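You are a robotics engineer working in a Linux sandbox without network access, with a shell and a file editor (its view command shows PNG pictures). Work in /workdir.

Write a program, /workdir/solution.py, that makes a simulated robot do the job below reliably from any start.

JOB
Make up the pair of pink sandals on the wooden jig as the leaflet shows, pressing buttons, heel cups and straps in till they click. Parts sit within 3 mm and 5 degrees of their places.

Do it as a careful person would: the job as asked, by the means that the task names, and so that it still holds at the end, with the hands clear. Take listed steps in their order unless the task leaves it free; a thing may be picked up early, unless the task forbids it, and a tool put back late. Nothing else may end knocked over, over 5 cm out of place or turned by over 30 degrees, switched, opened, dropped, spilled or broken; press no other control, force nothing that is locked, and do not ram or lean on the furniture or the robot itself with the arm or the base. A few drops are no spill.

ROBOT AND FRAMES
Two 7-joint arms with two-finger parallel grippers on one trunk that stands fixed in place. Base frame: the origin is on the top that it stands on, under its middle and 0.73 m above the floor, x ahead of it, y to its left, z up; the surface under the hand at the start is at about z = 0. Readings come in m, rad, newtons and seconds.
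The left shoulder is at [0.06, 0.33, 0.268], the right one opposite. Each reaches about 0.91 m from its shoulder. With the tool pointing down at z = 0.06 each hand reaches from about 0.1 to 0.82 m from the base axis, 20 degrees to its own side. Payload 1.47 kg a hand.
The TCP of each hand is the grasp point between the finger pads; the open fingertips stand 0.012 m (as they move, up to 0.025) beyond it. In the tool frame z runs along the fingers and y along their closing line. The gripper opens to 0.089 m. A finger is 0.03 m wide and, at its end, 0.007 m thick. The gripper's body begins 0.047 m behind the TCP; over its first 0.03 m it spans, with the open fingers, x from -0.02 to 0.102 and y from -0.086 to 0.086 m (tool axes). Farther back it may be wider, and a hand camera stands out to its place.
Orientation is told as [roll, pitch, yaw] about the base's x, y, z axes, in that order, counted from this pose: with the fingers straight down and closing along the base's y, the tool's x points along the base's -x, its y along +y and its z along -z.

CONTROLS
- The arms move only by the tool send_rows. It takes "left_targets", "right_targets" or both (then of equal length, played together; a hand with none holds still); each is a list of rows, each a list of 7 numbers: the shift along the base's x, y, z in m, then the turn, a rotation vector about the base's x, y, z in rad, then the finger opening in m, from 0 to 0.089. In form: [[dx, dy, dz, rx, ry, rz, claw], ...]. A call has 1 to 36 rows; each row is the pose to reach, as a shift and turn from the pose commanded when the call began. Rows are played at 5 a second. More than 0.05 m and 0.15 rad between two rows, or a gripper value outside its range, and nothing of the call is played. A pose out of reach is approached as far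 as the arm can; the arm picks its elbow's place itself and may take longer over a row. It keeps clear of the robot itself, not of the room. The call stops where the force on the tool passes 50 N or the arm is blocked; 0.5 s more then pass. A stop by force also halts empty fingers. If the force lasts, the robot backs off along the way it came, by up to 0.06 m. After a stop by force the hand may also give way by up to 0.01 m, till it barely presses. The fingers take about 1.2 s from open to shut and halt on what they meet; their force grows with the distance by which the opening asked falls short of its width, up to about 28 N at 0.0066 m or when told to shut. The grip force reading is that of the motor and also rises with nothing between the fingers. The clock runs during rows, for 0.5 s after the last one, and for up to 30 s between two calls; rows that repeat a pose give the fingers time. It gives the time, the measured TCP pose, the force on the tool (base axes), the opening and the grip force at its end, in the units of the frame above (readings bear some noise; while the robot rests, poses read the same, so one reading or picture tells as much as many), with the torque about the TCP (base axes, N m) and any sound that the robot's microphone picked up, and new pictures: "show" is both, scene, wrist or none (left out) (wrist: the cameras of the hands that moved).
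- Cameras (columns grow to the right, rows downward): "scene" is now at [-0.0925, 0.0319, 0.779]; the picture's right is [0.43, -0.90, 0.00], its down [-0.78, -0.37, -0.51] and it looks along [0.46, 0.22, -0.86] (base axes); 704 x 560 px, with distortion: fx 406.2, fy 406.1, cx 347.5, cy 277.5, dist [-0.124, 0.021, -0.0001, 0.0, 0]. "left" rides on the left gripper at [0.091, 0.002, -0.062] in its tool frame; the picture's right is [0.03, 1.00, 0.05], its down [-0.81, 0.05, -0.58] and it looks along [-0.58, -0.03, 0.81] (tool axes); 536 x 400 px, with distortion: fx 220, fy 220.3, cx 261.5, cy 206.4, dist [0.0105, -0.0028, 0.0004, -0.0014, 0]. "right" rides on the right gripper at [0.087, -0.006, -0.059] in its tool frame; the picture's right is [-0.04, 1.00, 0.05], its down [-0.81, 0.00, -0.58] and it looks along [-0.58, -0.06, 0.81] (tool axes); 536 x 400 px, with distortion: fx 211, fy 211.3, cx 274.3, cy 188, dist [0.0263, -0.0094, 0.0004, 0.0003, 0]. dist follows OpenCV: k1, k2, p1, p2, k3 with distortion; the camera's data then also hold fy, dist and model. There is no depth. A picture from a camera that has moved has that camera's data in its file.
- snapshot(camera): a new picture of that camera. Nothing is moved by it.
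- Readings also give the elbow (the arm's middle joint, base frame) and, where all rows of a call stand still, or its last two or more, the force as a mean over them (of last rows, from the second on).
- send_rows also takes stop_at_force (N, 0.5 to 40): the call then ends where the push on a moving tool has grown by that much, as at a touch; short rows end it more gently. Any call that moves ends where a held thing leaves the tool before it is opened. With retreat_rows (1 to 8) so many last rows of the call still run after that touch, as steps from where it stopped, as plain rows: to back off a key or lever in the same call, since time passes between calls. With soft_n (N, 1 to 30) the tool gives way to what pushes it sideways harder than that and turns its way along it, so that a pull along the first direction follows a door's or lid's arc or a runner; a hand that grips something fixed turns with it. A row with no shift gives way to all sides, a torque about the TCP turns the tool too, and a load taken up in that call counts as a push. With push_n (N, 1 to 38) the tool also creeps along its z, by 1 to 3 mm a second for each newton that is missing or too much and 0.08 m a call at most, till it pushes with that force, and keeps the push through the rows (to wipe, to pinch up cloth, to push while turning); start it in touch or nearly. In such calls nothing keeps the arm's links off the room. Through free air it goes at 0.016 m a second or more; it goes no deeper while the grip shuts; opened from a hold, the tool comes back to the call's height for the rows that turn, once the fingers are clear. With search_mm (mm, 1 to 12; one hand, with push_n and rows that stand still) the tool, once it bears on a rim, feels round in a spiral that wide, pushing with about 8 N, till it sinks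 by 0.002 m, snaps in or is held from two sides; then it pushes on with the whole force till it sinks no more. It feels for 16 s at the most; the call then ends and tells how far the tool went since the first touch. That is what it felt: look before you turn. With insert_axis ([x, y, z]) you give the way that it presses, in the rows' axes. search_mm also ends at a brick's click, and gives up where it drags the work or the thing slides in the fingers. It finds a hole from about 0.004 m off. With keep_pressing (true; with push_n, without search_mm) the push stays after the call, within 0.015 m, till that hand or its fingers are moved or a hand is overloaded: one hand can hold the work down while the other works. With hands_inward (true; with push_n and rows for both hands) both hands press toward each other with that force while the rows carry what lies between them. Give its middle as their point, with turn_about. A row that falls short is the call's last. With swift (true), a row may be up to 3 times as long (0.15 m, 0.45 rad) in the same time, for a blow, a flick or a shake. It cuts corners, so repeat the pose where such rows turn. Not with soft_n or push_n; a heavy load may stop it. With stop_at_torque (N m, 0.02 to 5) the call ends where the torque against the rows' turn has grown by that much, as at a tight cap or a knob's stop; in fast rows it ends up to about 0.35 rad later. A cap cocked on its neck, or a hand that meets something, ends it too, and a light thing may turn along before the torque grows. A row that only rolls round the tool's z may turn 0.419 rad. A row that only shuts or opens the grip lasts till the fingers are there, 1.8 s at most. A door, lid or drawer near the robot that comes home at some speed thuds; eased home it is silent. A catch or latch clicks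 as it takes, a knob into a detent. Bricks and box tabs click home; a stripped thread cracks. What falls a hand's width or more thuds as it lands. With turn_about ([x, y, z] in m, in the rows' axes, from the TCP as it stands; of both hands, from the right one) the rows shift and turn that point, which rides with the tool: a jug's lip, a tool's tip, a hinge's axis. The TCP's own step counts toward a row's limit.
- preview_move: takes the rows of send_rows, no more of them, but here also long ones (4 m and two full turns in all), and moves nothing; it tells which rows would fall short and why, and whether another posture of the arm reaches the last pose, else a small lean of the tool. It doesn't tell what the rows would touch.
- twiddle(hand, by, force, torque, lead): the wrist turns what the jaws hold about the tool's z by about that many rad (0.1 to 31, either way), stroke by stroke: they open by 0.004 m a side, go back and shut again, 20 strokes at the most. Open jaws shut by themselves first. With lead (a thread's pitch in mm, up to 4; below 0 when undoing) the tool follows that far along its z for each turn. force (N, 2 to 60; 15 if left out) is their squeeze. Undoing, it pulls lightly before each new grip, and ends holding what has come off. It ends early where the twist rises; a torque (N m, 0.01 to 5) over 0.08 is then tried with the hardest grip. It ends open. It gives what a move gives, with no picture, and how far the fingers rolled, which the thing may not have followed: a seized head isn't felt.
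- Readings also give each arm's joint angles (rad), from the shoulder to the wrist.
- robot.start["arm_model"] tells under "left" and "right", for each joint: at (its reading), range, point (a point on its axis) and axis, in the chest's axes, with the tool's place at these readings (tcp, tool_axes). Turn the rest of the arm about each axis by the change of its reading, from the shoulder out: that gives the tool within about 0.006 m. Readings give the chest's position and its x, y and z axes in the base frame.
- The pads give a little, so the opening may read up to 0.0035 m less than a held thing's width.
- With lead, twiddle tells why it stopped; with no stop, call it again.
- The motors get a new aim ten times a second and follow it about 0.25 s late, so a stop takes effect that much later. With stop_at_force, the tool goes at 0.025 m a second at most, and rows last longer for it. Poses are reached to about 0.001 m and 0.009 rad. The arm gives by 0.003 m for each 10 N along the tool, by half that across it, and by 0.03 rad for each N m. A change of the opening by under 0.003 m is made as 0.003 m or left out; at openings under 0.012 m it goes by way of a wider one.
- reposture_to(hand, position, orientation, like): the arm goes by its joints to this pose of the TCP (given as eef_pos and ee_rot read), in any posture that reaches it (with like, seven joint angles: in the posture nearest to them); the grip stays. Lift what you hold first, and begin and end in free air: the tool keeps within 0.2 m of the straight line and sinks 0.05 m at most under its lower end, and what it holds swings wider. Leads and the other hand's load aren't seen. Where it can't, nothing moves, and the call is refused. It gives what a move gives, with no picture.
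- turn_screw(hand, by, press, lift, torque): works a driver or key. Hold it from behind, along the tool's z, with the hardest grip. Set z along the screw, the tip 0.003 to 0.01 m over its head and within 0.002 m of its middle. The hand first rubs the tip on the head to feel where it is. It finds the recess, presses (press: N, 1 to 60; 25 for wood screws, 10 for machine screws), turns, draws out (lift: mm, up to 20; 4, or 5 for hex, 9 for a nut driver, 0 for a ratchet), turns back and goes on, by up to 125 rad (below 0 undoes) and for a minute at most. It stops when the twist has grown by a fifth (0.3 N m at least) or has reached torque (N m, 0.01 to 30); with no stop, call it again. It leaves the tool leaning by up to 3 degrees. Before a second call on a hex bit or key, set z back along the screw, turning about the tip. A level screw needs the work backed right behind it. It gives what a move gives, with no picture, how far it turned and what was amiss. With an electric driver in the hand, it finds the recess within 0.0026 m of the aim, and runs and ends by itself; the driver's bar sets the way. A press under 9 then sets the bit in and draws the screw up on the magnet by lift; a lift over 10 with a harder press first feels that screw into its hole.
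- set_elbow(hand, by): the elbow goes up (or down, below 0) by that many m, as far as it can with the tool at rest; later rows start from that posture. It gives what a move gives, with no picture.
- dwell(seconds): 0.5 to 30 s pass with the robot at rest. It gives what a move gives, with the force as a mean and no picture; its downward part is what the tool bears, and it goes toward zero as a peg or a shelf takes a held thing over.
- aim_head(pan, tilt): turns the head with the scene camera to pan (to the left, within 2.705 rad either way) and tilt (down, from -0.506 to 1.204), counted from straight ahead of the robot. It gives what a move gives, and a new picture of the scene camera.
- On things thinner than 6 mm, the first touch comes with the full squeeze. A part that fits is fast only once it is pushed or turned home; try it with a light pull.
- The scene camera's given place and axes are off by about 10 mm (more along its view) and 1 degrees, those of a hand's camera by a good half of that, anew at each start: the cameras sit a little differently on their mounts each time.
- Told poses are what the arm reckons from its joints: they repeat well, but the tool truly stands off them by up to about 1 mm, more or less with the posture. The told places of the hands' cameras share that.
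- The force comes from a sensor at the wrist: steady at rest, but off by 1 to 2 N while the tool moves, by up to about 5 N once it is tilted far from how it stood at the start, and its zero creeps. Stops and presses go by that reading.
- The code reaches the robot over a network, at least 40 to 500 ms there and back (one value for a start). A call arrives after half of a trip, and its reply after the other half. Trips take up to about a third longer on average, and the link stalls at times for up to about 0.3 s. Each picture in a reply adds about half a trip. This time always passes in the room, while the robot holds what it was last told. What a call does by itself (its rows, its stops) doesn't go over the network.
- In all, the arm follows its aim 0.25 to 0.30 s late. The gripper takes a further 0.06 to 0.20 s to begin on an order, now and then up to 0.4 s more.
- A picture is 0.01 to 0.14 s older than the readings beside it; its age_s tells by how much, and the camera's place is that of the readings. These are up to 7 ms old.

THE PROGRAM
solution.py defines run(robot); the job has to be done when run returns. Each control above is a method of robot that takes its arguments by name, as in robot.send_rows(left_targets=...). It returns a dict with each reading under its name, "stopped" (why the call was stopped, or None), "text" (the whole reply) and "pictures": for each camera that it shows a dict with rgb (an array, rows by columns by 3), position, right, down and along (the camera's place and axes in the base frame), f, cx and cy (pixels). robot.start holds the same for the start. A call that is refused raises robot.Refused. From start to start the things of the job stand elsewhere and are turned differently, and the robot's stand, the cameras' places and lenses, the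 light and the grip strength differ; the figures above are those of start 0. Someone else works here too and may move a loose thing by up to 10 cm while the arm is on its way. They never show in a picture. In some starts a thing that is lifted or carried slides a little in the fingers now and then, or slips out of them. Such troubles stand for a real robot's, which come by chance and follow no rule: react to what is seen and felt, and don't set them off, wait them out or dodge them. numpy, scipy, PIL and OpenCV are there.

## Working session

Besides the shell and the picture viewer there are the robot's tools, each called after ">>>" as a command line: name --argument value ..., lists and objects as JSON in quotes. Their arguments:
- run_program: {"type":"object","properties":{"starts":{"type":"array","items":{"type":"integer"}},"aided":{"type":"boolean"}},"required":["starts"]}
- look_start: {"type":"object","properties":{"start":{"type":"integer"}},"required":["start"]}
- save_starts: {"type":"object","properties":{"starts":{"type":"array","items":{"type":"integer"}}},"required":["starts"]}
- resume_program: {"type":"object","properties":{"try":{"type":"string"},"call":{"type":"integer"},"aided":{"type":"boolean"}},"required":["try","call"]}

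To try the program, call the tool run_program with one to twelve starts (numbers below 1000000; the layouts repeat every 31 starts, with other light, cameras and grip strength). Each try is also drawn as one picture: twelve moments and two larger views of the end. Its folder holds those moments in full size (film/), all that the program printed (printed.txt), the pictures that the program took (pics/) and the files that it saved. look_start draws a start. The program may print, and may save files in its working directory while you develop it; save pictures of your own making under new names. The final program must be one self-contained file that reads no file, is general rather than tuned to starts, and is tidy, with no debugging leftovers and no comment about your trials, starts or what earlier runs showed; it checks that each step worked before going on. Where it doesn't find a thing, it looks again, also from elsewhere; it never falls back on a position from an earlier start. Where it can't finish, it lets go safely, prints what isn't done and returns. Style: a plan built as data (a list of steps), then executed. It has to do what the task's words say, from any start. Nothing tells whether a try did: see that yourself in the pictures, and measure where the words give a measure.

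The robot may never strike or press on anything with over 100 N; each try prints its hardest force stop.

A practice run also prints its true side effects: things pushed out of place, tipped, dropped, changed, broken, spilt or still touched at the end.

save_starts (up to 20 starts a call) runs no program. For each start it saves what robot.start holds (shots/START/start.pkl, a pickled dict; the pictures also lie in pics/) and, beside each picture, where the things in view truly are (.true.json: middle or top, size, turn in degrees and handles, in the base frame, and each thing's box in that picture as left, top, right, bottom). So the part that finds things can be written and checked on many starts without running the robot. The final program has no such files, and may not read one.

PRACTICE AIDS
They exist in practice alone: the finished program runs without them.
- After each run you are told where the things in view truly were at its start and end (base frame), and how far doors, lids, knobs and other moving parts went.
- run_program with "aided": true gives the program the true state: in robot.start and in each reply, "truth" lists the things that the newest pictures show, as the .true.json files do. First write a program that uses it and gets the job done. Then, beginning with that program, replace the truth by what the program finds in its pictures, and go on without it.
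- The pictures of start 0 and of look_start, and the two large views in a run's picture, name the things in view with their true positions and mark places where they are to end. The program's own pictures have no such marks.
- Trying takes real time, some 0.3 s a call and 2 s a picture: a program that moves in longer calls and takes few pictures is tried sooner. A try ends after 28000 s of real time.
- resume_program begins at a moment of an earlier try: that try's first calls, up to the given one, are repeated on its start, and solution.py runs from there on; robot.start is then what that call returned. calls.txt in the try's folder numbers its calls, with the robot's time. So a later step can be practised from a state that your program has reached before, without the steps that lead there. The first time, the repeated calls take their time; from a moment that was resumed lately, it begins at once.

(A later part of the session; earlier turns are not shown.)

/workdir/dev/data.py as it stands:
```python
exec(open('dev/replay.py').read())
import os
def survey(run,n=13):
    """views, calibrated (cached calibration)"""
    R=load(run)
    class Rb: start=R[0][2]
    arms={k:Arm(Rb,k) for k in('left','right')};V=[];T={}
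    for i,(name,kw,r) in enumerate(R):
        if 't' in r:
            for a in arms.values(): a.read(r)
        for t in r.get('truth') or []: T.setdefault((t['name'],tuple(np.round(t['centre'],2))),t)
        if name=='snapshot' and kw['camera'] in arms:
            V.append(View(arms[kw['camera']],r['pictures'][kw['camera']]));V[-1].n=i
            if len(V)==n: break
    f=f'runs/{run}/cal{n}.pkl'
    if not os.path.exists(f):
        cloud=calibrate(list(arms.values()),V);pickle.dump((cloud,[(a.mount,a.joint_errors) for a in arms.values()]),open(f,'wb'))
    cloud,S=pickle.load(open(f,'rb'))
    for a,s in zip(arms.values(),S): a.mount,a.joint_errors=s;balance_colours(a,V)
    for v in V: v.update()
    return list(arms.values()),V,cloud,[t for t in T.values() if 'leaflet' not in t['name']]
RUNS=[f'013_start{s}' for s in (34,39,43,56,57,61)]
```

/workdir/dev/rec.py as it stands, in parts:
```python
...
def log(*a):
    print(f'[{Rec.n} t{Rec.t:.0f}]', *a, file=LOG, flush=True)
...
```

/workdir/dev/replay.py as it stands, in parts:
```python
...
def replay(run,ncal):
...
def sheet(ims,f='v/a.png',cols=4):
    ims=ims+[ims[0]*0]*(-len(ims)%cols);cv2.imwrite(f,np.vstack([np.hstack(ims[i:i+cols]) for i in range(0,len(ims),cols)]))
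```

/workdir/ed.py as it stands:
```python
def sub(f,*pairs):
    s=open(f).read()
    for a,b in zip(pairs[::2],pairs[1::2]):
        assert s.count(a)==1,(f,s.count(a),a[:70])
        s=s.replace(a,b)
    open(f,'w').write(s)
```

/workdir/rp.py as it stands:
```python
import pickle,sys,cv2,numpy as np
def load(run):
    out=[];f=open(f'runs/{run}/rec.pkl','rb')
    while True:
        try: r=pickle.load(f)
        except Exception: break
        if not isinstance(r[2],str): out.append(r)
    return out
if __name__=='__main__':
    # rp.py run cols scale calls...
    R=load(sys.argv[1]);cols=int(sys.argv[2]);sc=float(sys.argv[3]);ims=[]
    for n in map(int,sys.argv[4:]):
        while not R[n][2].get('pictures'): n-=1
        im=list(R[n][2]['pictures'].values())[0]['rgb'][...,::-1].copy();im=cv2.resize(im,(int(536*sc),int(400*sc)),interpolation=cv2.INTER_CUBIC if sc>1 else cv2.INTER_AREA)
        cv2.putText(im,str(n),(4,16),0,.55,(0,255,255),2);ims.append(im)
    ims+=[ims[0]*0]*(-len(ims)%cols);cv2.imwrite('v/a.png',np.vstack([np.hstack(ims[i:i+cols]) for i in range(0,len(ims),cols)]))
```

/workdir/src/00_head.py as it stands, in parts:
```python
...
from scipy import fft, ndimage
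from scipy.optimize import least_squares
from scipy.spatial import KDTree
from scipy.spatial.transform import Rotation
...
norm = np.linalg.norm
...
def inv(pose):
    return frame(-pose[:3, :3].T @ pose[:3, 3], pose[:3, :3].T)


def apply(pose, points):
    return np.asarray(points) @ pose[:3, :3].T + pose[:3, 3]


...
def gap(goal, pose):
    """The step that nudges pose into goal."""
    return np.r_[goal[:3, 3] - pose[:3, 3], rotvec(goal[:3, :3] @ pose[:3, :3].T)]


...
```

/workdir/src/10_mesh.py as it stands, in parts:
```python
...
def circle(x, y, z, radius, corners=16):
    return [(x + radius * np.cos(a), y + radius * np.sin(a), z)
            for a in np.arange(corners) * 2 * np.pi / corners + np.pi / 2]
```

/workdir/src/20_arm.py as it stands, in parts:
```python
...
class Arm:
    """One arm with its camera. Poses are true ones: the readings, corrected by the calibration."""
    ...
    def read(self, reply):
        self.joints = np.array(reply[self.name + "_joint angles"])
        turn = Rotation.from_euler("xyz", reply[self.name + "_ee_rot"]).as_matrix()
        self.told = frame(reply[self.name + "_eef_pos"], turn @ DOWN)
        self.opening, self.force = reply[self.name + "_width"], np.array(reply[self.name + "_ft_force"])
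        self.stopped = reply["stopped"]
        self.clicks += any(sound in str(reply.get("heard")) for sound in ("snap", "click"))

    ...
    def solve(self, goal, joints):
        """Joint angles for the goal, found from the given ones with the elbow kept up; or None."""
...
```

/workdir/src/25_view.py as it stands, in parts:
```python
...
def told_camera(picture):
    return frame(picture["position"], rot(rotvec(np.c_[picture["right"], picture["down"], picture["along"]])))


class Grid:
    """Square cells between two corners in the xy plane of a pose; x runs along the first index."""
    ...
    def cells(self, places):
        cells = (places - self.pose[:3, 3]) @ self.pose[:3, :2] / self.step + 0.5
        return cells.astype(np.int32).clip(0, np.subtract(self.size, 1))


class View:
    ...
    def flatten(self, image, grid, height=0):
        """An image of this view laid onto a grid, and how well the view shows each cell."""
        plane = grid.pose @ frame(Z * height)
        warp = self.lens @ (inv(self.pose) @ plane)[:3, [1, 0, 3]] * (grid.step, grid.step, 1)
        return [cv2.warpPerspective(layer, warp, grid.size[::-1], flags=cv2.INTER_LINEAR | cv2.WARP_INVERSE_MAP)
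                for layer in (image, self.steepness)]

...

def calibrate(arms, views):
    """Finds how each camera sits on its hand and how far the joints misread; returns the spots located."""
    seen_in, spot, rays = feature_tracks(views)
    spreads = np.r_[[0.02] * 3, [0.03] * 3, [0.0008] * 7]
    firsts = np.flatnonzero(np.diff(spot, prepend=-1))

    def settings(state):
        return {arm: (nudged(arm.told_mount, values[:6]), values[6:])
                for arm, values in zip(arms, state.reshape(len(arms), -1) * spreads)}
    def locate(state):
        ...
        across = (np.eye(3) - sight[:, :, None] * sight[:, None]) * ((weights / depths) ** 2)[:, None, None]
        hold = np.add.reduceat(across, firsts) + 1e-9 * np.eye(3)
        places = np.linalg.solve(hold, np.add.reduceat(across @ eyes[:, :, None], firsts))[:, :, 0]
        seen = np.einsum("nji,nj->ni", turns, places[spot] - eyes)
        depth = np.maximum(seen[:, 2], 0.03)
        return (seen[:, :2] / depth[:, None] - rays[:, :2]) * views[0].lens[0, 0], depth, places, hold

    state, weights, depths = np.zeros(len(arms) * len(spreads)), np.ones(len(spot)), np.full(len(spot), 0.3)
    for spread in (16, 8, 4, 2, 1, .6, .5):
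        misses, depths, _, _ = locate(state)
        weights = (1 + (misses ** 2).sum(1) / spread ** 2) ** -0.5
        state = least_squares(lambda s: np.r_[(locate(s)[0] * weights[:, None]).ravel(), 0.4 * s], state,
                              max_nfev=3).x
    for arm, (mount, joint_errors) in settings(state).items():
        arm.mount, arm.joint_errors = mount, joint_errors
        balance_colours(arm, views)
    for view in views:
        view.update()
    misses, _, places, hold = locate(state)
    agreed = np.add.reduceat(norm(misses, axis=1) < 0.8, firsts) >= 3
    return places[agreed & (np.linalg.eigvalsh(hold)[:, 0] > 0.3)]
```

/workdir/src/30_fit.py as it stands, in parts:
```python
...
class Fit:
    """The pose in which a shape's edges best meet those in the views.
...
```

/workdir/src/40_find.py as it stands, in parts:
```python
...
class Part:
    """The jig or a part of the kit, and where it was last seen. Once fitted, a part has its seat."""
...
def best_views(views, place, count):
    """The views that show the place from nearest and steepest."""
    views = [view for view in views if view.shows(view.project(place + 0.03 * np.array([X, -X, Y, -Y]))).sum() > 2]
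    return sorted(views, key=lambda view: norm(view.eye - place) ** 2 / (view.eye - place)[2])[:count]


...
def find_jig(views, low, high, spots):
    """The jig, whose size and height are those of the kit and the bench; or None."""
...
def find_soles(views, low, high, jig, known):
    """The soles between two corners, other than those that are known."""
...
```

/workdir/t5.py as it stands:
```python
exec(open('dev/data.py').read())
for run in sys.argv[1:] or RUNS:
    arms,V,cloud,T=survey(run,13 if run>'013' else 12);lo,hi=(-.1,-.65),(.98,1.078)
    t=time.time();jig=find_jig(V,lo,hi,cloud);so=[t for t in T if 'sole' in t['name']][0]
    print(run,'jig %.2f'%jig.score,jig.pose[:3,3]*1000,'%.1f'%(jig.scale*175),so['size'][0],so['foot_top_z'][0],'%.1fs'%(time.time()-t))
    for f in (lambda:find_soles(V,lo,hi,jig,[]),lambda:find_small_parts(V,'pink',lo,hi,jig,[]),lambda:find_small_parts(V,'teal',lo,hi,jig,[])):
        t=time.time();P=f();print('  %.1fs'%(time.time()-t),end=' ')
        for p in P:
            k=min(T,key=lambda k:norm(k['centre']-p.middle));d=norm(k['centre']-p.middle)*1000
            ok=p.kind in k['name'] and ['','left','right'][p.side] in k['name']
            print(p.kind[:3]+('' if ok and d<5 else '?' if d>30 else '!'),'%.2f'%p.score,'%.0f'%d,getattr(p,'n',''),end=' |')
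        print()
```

```bash
cd /workdir && cat > t6.py <<'EOF'
exec(open('dev/data.py').read())
src=open('src/25_view.py').read();src=src[src.index('def calibrate'):]
for run in RUNS:
    arms,V,cloud,T=survey(run);lo,hi=(-.1,-.65),(.98,1.078)
    jig=find_jig(V,lo,hi,cloud);P=[p for p in find_soles(V,lo,hi,jig,[]) if p.score>.5];print(run)
    for sp in ('0.0001','0.0008','0.003'):
        exec(src.replace('0.0008',sp).replace('    agreed =','    print("  ",sp,"n",len(misses),"med %.3f"%np.median(norm(misses,axis=1)),end=" ")\n    agreed ='));calibrate(arms,V);E=[];S=[]
        for p in P:
            q=Part(p.kind,p.side,Fit(best_views(V,p.middle,5),p.shape,p.pose,p.scale,(.004,.004,.004,0,0,.03,.01)));k=min(T,key=lambda k:norm(k['centre']-p.middle));E.append((q.middle-k['centre'])*1000);S.append(q.scale*175-k['size'][0]*1000)
        print(np.mean(E,0),np.std(E,0),'%.1f'%np.mean(S),[gap(a.mount,a.told_mount)[:3]*1000 for a in arms])
EOF
OMP_NUM_THREADS=1 python t6.py
```

```text
013_start34
   0.0001 n 2593 med 0.268 [-0.1  -0.14  0.24] [0.44 0.51 0.65] -0.2 [array([ 3.69,  2.53, -0.63]), array([-0.13,  0.83,  1.08])]
   0.0008 n 2593 med 0.363 [-0.53  0.18 -0.33] [0.34 0.58 0.69] -0.4 [array([5.31, 2.03, 0.66]), array([-0.34,  0.67,  1.36])]
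   0.003 n 2592 med 0.276 [-0.39 -0.25 -0.21] [0.4  0.51 0.32] -0.2 [array([ 3.51,  2.32, -0.15]), array([-0.43,  0.59,  1.03])]
013_start39
   0.0001 n 1959 med 0.273 [0.05 0.32 1.24] [0.29 0.45 0.63] -0.7 [array([ 1.23,  2.6 , -9.24]), array([-3.81,  3.75,  1.08])]
   0.0008 n 1959 med 0.268 [0.12 0.22 1.33] [0.47 0.59 0.62] -0.7 [array([ 1.28,  2.78, -9.56]), array([-3.68,  3.73,  1.12])]
   0.003 n 1959 med 0.267 [0.04 0.36 1.35] [0.39 0.66 0.59] -0.7 [array([ 1.26,  2.8 , -9.64]), array([-3.71,  3.69,  1.18])]
013_start43
   0.0001 n 2430 med 0.291 [-1.04  0.95  0.98] [0.78 0.81 1.49] -0.0 [array([-6.9 , -1.24,  1.43]), array([ 5.82, -4.9 ,  9.56])]
   0.0008 n 2429 med 0.240 [-0.86  0.51  1.01] [0.44 0.27 0.79] 0.1 [array([-5.84, -1.09,  2.24]), array([ 5.92, -5.12,  9.3 ])]
   0.003 n 2429 med 0.236 [-0.88  0.35  1.14] [0.4  0.26 0.7 ] 0.1 [array([-5.73, -1.04,  2.12]), array([ 5.95, -5.14,  9.14])]
013_start56
   0.0001 n 2587 med 0.190 [ 0.43 -0.64 -0.57] [0.29 0.32 0.69] 0.7 [array([1.14, 1.77, 3.33]), array([-8.91,  3.28,  2.33])]
   0.0008 n 2587 med 0.187 [ 0.35 -0.45 -0.49] [0.3  0.3  0.82] 0.7 [array([1.01, 1.79, 3.17]), array([-9.  ,  3.43,  2.21])]
   0.003 n 2587 med 0.188 [ 0.36 -0.53 -0.57] [0.31 0.36 0.84] 0.7 [array([0.96, 1.81, 3.1 ]), array([-8.95,  3.49,  2.24])]
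013_start57
   0.0001 n 2750 med 0.270 [-0.22  0.12  0.71] [0.77 0.76 0.86] 0.0 [array([ 3.42,  0.81, -2.9 ]), array([-0.6 ,  3.77,  0.41])]
   0.0008 n 2753 med 0.260 [-0.66 -0.2   1.27] [0.69 0.72 0.8 ] -0.2 [array([ 3.29,  0.67, -3.05]), array([-0.48,  3.75,  0.67])]
   0.003 n 2750 med 0.257 [-0.81 -0.12  1.31] [0.73 0.71 0.88] -0.1 [array([ 3.3 ,  0.7 , -3.09]), array([-0.28,  3.75,  0.61])]
013_start61
   0.0001 n 2377 med 0.254 [0.13 0.6  1.96] [0.31 0.36 0.78] -0.8 [array([-4.  , -3.94,  4.49]), array([-1.37, -5.83,  0.6 ])]
   0.0008 n 2377 med 0.235 [0.76 0.49 1.14] [0.36 0.29 0.41] -0.5 [array([-3.8 , -3.46,  4.64]), array([-1.33, -5.79,  0.31])]
   0.003 n 2377 med 0.236 [0.98 0.3  1.  ] [0.49 0.4  0.45] -0.4 [array([-3.75, -3.3 ,  4.66]), array([-1.24, -5.68,  0.25])]
```

```bash
cd /workdir && python - <<'EOF'
from ed import sub
sub('src/25_view.py','''    for spread in (16, 8, 4, 2, 1, .6, .5):
        misses, depths, _, _ = locate(state)
        weights = (1 + (misses ** 2).sum(1) / spread ** 2) ** -0.5
        state = least_squares(lambda s: np.r_[(locate(s)[0] * weights[:, None]).ravel(), 0.4 * s], state,
                              max_nfev=3).x
''','''    for spread in np.geomspace(24, 0.7, 14):
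        misses, depths, _, _ = locate(state)
        weights = 1 / (1 + (misses ** 2).sum(1) / spread ** 2)
        misses, distances, _, hold = locate(state)
        trust = weights * (distances > 0.06) * (np.linalg.eigvalsh(hold)[spot, 0] > 0.1)
        slope = np.array([(locate(state + 1e-3 * e)[0] - misses) * trust[:, None] * 1e3 for e in np.eye(len(state))])
        slope, misses = slope.reshape(len(state), -1), (misses * trust[:, None]).ravel()
        state -= np.linalg.solve(slope @ slope.T + 0.16 * np.eye(len(state)), slope @ misses + 0.16 * state)
''')
sub('src/00_head.py','from scipy.optimize import least_squares\n','')
EOF
rm runs/*/cal1*.pkl; sed -i "s/for sp in ('0.0001','0.0008','0.003')/for sp in ('0.0008',)/; s/;print(run)//" t6.py; OMP_NUM_THREADS=1 python t6.py | cut -c1-90
cat > t7.py <<'EOF'
exec(open('dev/data.py').read())
ims=[]
for run in RUNS:
    arms,V,cloud,T=survey(run);lo,hi=(-.1,-.65),(.98,1.078)
    jig=find_jig(V,lo,hi,cloud);g=Grid((-.5,-.8),(.45,.8),.003,jig.pose)
    c=apply(inv(jig.pose),cloud);m=c[(c[:,0]>.12)&(c[:,2]>.025)&(abs(c[:,1])<.2)]
    from scipy.stats import theilslopes
    r=theilslopes(m[:,0],m[:,2]);print(len(m),r.slope,r.intercept,m[:,1].min(),m[:,1].max(),m[:,2].max(),jig.scale)
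    B=0;W=1e-6;Wd=0;C=0
    for v in V:
        col,w=v.flatten(v.rgb,g);l=np.log(col+10);a=l[...,0]-l[...,1];b=l[...,2]-l[...,1];w=w**2
        smooth=cv2.morphologyEx(l[...,1],cv2.MORPH_GRADIENT,np.ones((3,3)))<.15
        B=B+w*((np.hypot(a,b)<.16)&(col[...,1]<190)&smooth);W=W+w;Wd=Wd+w*((a>.05)&(b<-.12)&(a+b<.25));C=C+w*col[...,1]
    im=np.stack([B/W*255,B/W*255,Wd/W*255],-1).astype(np.uint8)
    for p in c[c[:,2]>.025]: cv2.circle(im,g.cells(apply(jig.pose,p))[::-1],1,(0,255,0))
    ims.append(im[::-1,::-1])
sheet(ims,cols=2)
EOF
OMP_NUM_THREADS=1 python t7.py
```

```text
   0.0008 n 2579 med 0.195 [-0.24  0.08 -0.28] [0.39 0.41 0.51] 0.1 [array([ 2.11,  2.73, 
   0.0008 n 2010 med 0.249    0.0008 n 1978 med 0.249 [0.09 0.25 1.39] [0.49 0.55 0.65] -0
   0.0008 n 2346 med 0.219    0.0008 n 2354 med 0.218 [-0.88  0.51  1.08] [0.46 0.3  0.74]
   0.0008 n 2544 med 0.178    0.0008 n 2513 med 0.171 [ 0.37 -0.46 -0.54] [0.3  0.33 0.84]
   0.0008 n 2821 med 0.247    0.0008 n 2801 med 0.247 [-0.74 -0.15  1.37] [0.72 0.73 0.84]
   0.0008 n 2341 med 0.221    0.0008 n 2352 med 0.221 [0.67 0.58 1.17] [0.31 0.3  0.46] -0
154 0.5723621535681401 0.138560783630716 -0.13614215648584668 0.19785263859061053 0.21593213892665317 1.0026666040056353
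40 0.5725249170578495 0.13085490208894707 -0.16886754598194229 0.18581157501631607 0.1460292401984001 1.039874489211045
75 0.577007208115578 0.1445519876027927 -0.18540996606293916 0.19073526760786574 0.19673157362953997 0.9707433052612173
75 0.5751011363070045 0.1404165614585522 -0.1842243479507275 0.18332143488839234 0.21816943682691065 0.9310738060870227
198 0.5778446705235668 0.13513988918504516 -0.17794478883338888 0.19480670262037997 0.25919461010848444 1.0328215651638586
63 0.5746211438491086 0.1413734569102261 -0.18750307235348398 0.18177049093218162 0.13303295358928327 1.047050784564411
```

View /workdir/v/a.png

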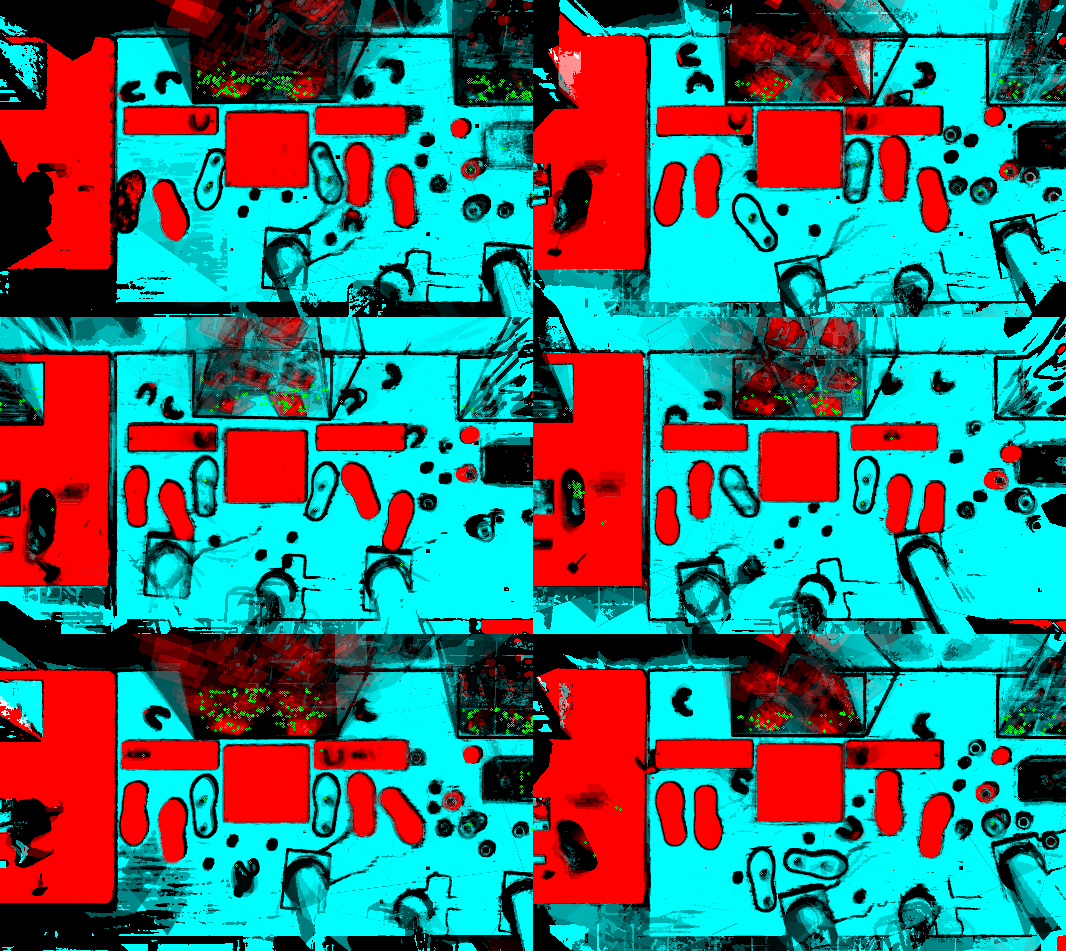

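```bash
cd /workdir
ls runs/013_start39/film | head -20; python - <<'EOF'
import cv2,glob,numpy as np
fs=sorted(glob.glob('/workdir/runs/011_start58/film/*.png'));ims=[cv2.imread(f) for f in fs];print(ims[0].shape)
cv2.imwrite('/workdir/v/a.png',np.hstack([cv2.resize(ims[k],(560,420)) for k in (3,7)]))
EOF
```

```text
00_0s.png
01_10s.png
02_10s.png
03_17s.png
04_24s.png
05_24s.png
06_30s.png
07_30s.png
08_36s.png
09_41s.png
10_41s.png
11_44s.png
(400, 640, 3)
```

View /workdir/v/a.png

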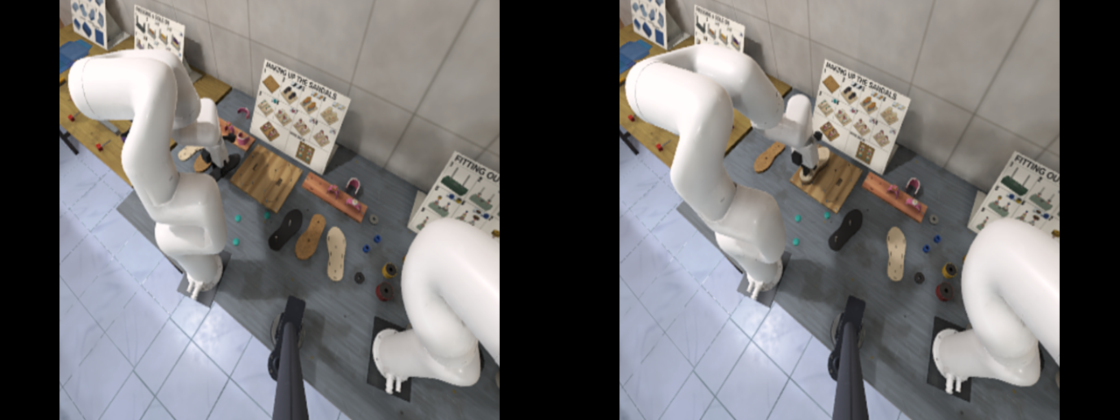

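```bash
cd /workdir && cat > t7.py <<'EOF'
exec(open('dev/replay.py').read())
ims=[]
for s in (27,2,5,12,19,22,25,8,9,3):
    st=pickle.load(open(f'shots/{s}/start.pkl','rb'));p=st['pictures']['scene'];C=told_camera(p)
    class Rb: start=st
    for n in('left','right'):
        a=Arm(Rb,n)
        if abs(a.told[1,3])>.2: continue
        K=np.array([[p['f'],0,p['cx']],[0,p['fy'],p['cy']],[0,0,1]])
        pr=lambda P:cv2.projectPoints(apply(inv(C)@a.told,np.array(P,float)),np.zeros(3),np.zeros(3),K,np.array(p['dist'],float))[0][:,0]
        c=pr([(0.02,0,-.07)])[0];k=2.5;M=np.array([[k,0,200-k*c[0]],[0,k,200-k*c[1]]]);im=cv2.warpAffine(p['rgb'][...,::-1].copy(),M,(400,400),flags=cv2.INTER_CUBIC)
        for q in pr([a.mount[:3,3],(.102,.045,-.06),(.102,-.045,-.06),(0,.086,-.06),(0,-.086,-.06),(0,.048,.012),(0,-.048,.012)]): cv2.circle(im,tuple((M@np.r_[q,1]).astype(int)),2,(0,255,0),-1)
        ims.append(im)
sheet(ims[:3],cols=3)
EOF
python t7.py
```

```text
(no output)
```

View /workdir/v/a.png

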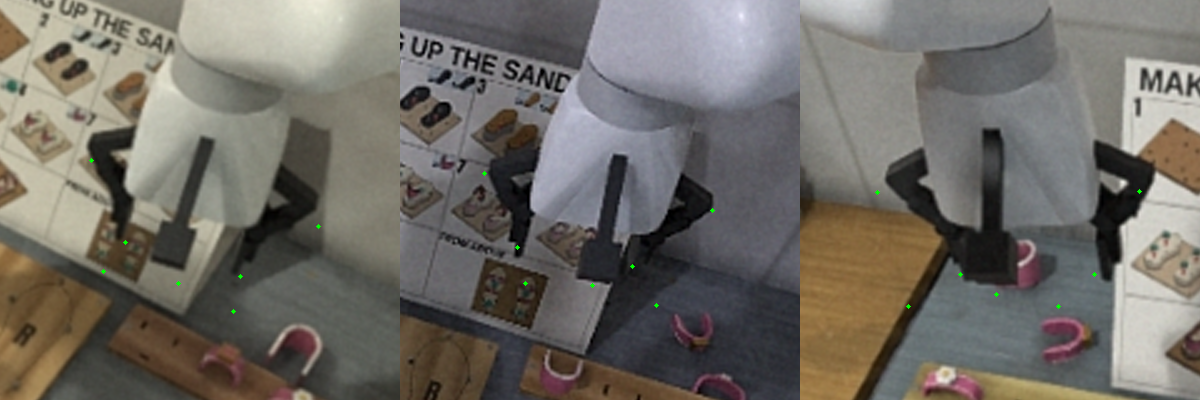

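```bash
cd /workdir && grep -h "short" runs/*/log.txt | cut -c1-260 | head -4; python - <<'EOF'
from rp import load
import glob
seen=set()
for run in ['007_start27','008_start58','009_start89','010_start89','013_start43','013_start56']:
    for name,kw,r in load(run):
        if name=='preview_move':
            k=r['text'][:12]+r['text'][-25:]
            if k not in seen: seen.add(k);print(run,list(r),r['text'][:150],'...',r['text'][-250:] if len(r['text'])>150 else '')
        elif r.get('stopped') and r['stopped'][:20] not in seen: seen.add(r['stopped'][:20]);print('STOP',r['stopped'])
EOF
```

```text
[21 t25]   > left hand would fall short: row 13, 14, 15, 16, 17, 18, 19, 20, 21, 22 (row 13: the arm would meet the robot's body; short by 0.006 m and 1.728 rad; another posture of the arm reaches the last pose)
[41 t63]   > left hand would fall short: row 21, 22, 23, 24, 25, 26, 27, 28, 29, 30, 31, 32 (row 21: joint 2, 7 at its end (1 is at the shoulder); short by 0.005 m and 1.85 rad; another posture of the arm reaches 
[21 t25]   > left hand would fall short: row 13, 14, 15, 16, 17, 18, 19, 20, 21, 22 (row 13: the arm would meet the robot's body; short by 0.006 m and 1.728 rad; another posture of the arm reaches the last pose)
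[41 t54]   > left hand would fall short: row 24, 25, 26 (row 24: joint 2, 7 at its end (1 is at the shoulder); short by 0.004 m and 1.658 rad; another posture of the arm reaches the last pose)
007_start27 ['stopped', 'text', 'every row is in reach', 'truth', 'pictures'] every row is in reach ... 
007_start27 ['stopped', 'text', 'left hand would fall short', 'truth', 'pictures'] left hand would fall short: row 13, 14, 15, 16, 17, 18, 19, 20, 21, 22 (row 13: the arm would meet the robot's body; short by 0.006 m and 1.728 rad; a ... left hand would fall short: row 13, 14, 15, 16, 17, 18, 19, 20, 21, 22 (row 13: the arm would meet the robot's body; short by 0.006 m and 1.728 rad; another posture of the arm reaches the last pose)
STOP stopped in row 5 (left hand): the held thing left the tool; the commanded pose is now the measured one
STOP stopped in row 9 (left hand): the held thing left the tool; the commanded pose is now the measured one
STOP stopped in row 34 (left hand): the held thing left the tool; the commanded pose is now the measured one
STOP stopped in row 4 (left hand): the held thing left the tool; the commanded pose is now the measured one
STOP stopped in row 1 (left hand): it sank and bears again, or is held from two sides; the commanded pose is now the measured one
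STOP stopped in row 2 (left hand): the held thing left the tool; the commanded pose is now the measured one
STOP stopped in row 13 (left hand): the held thing left the tool; the commanded pose is now the measured one
```

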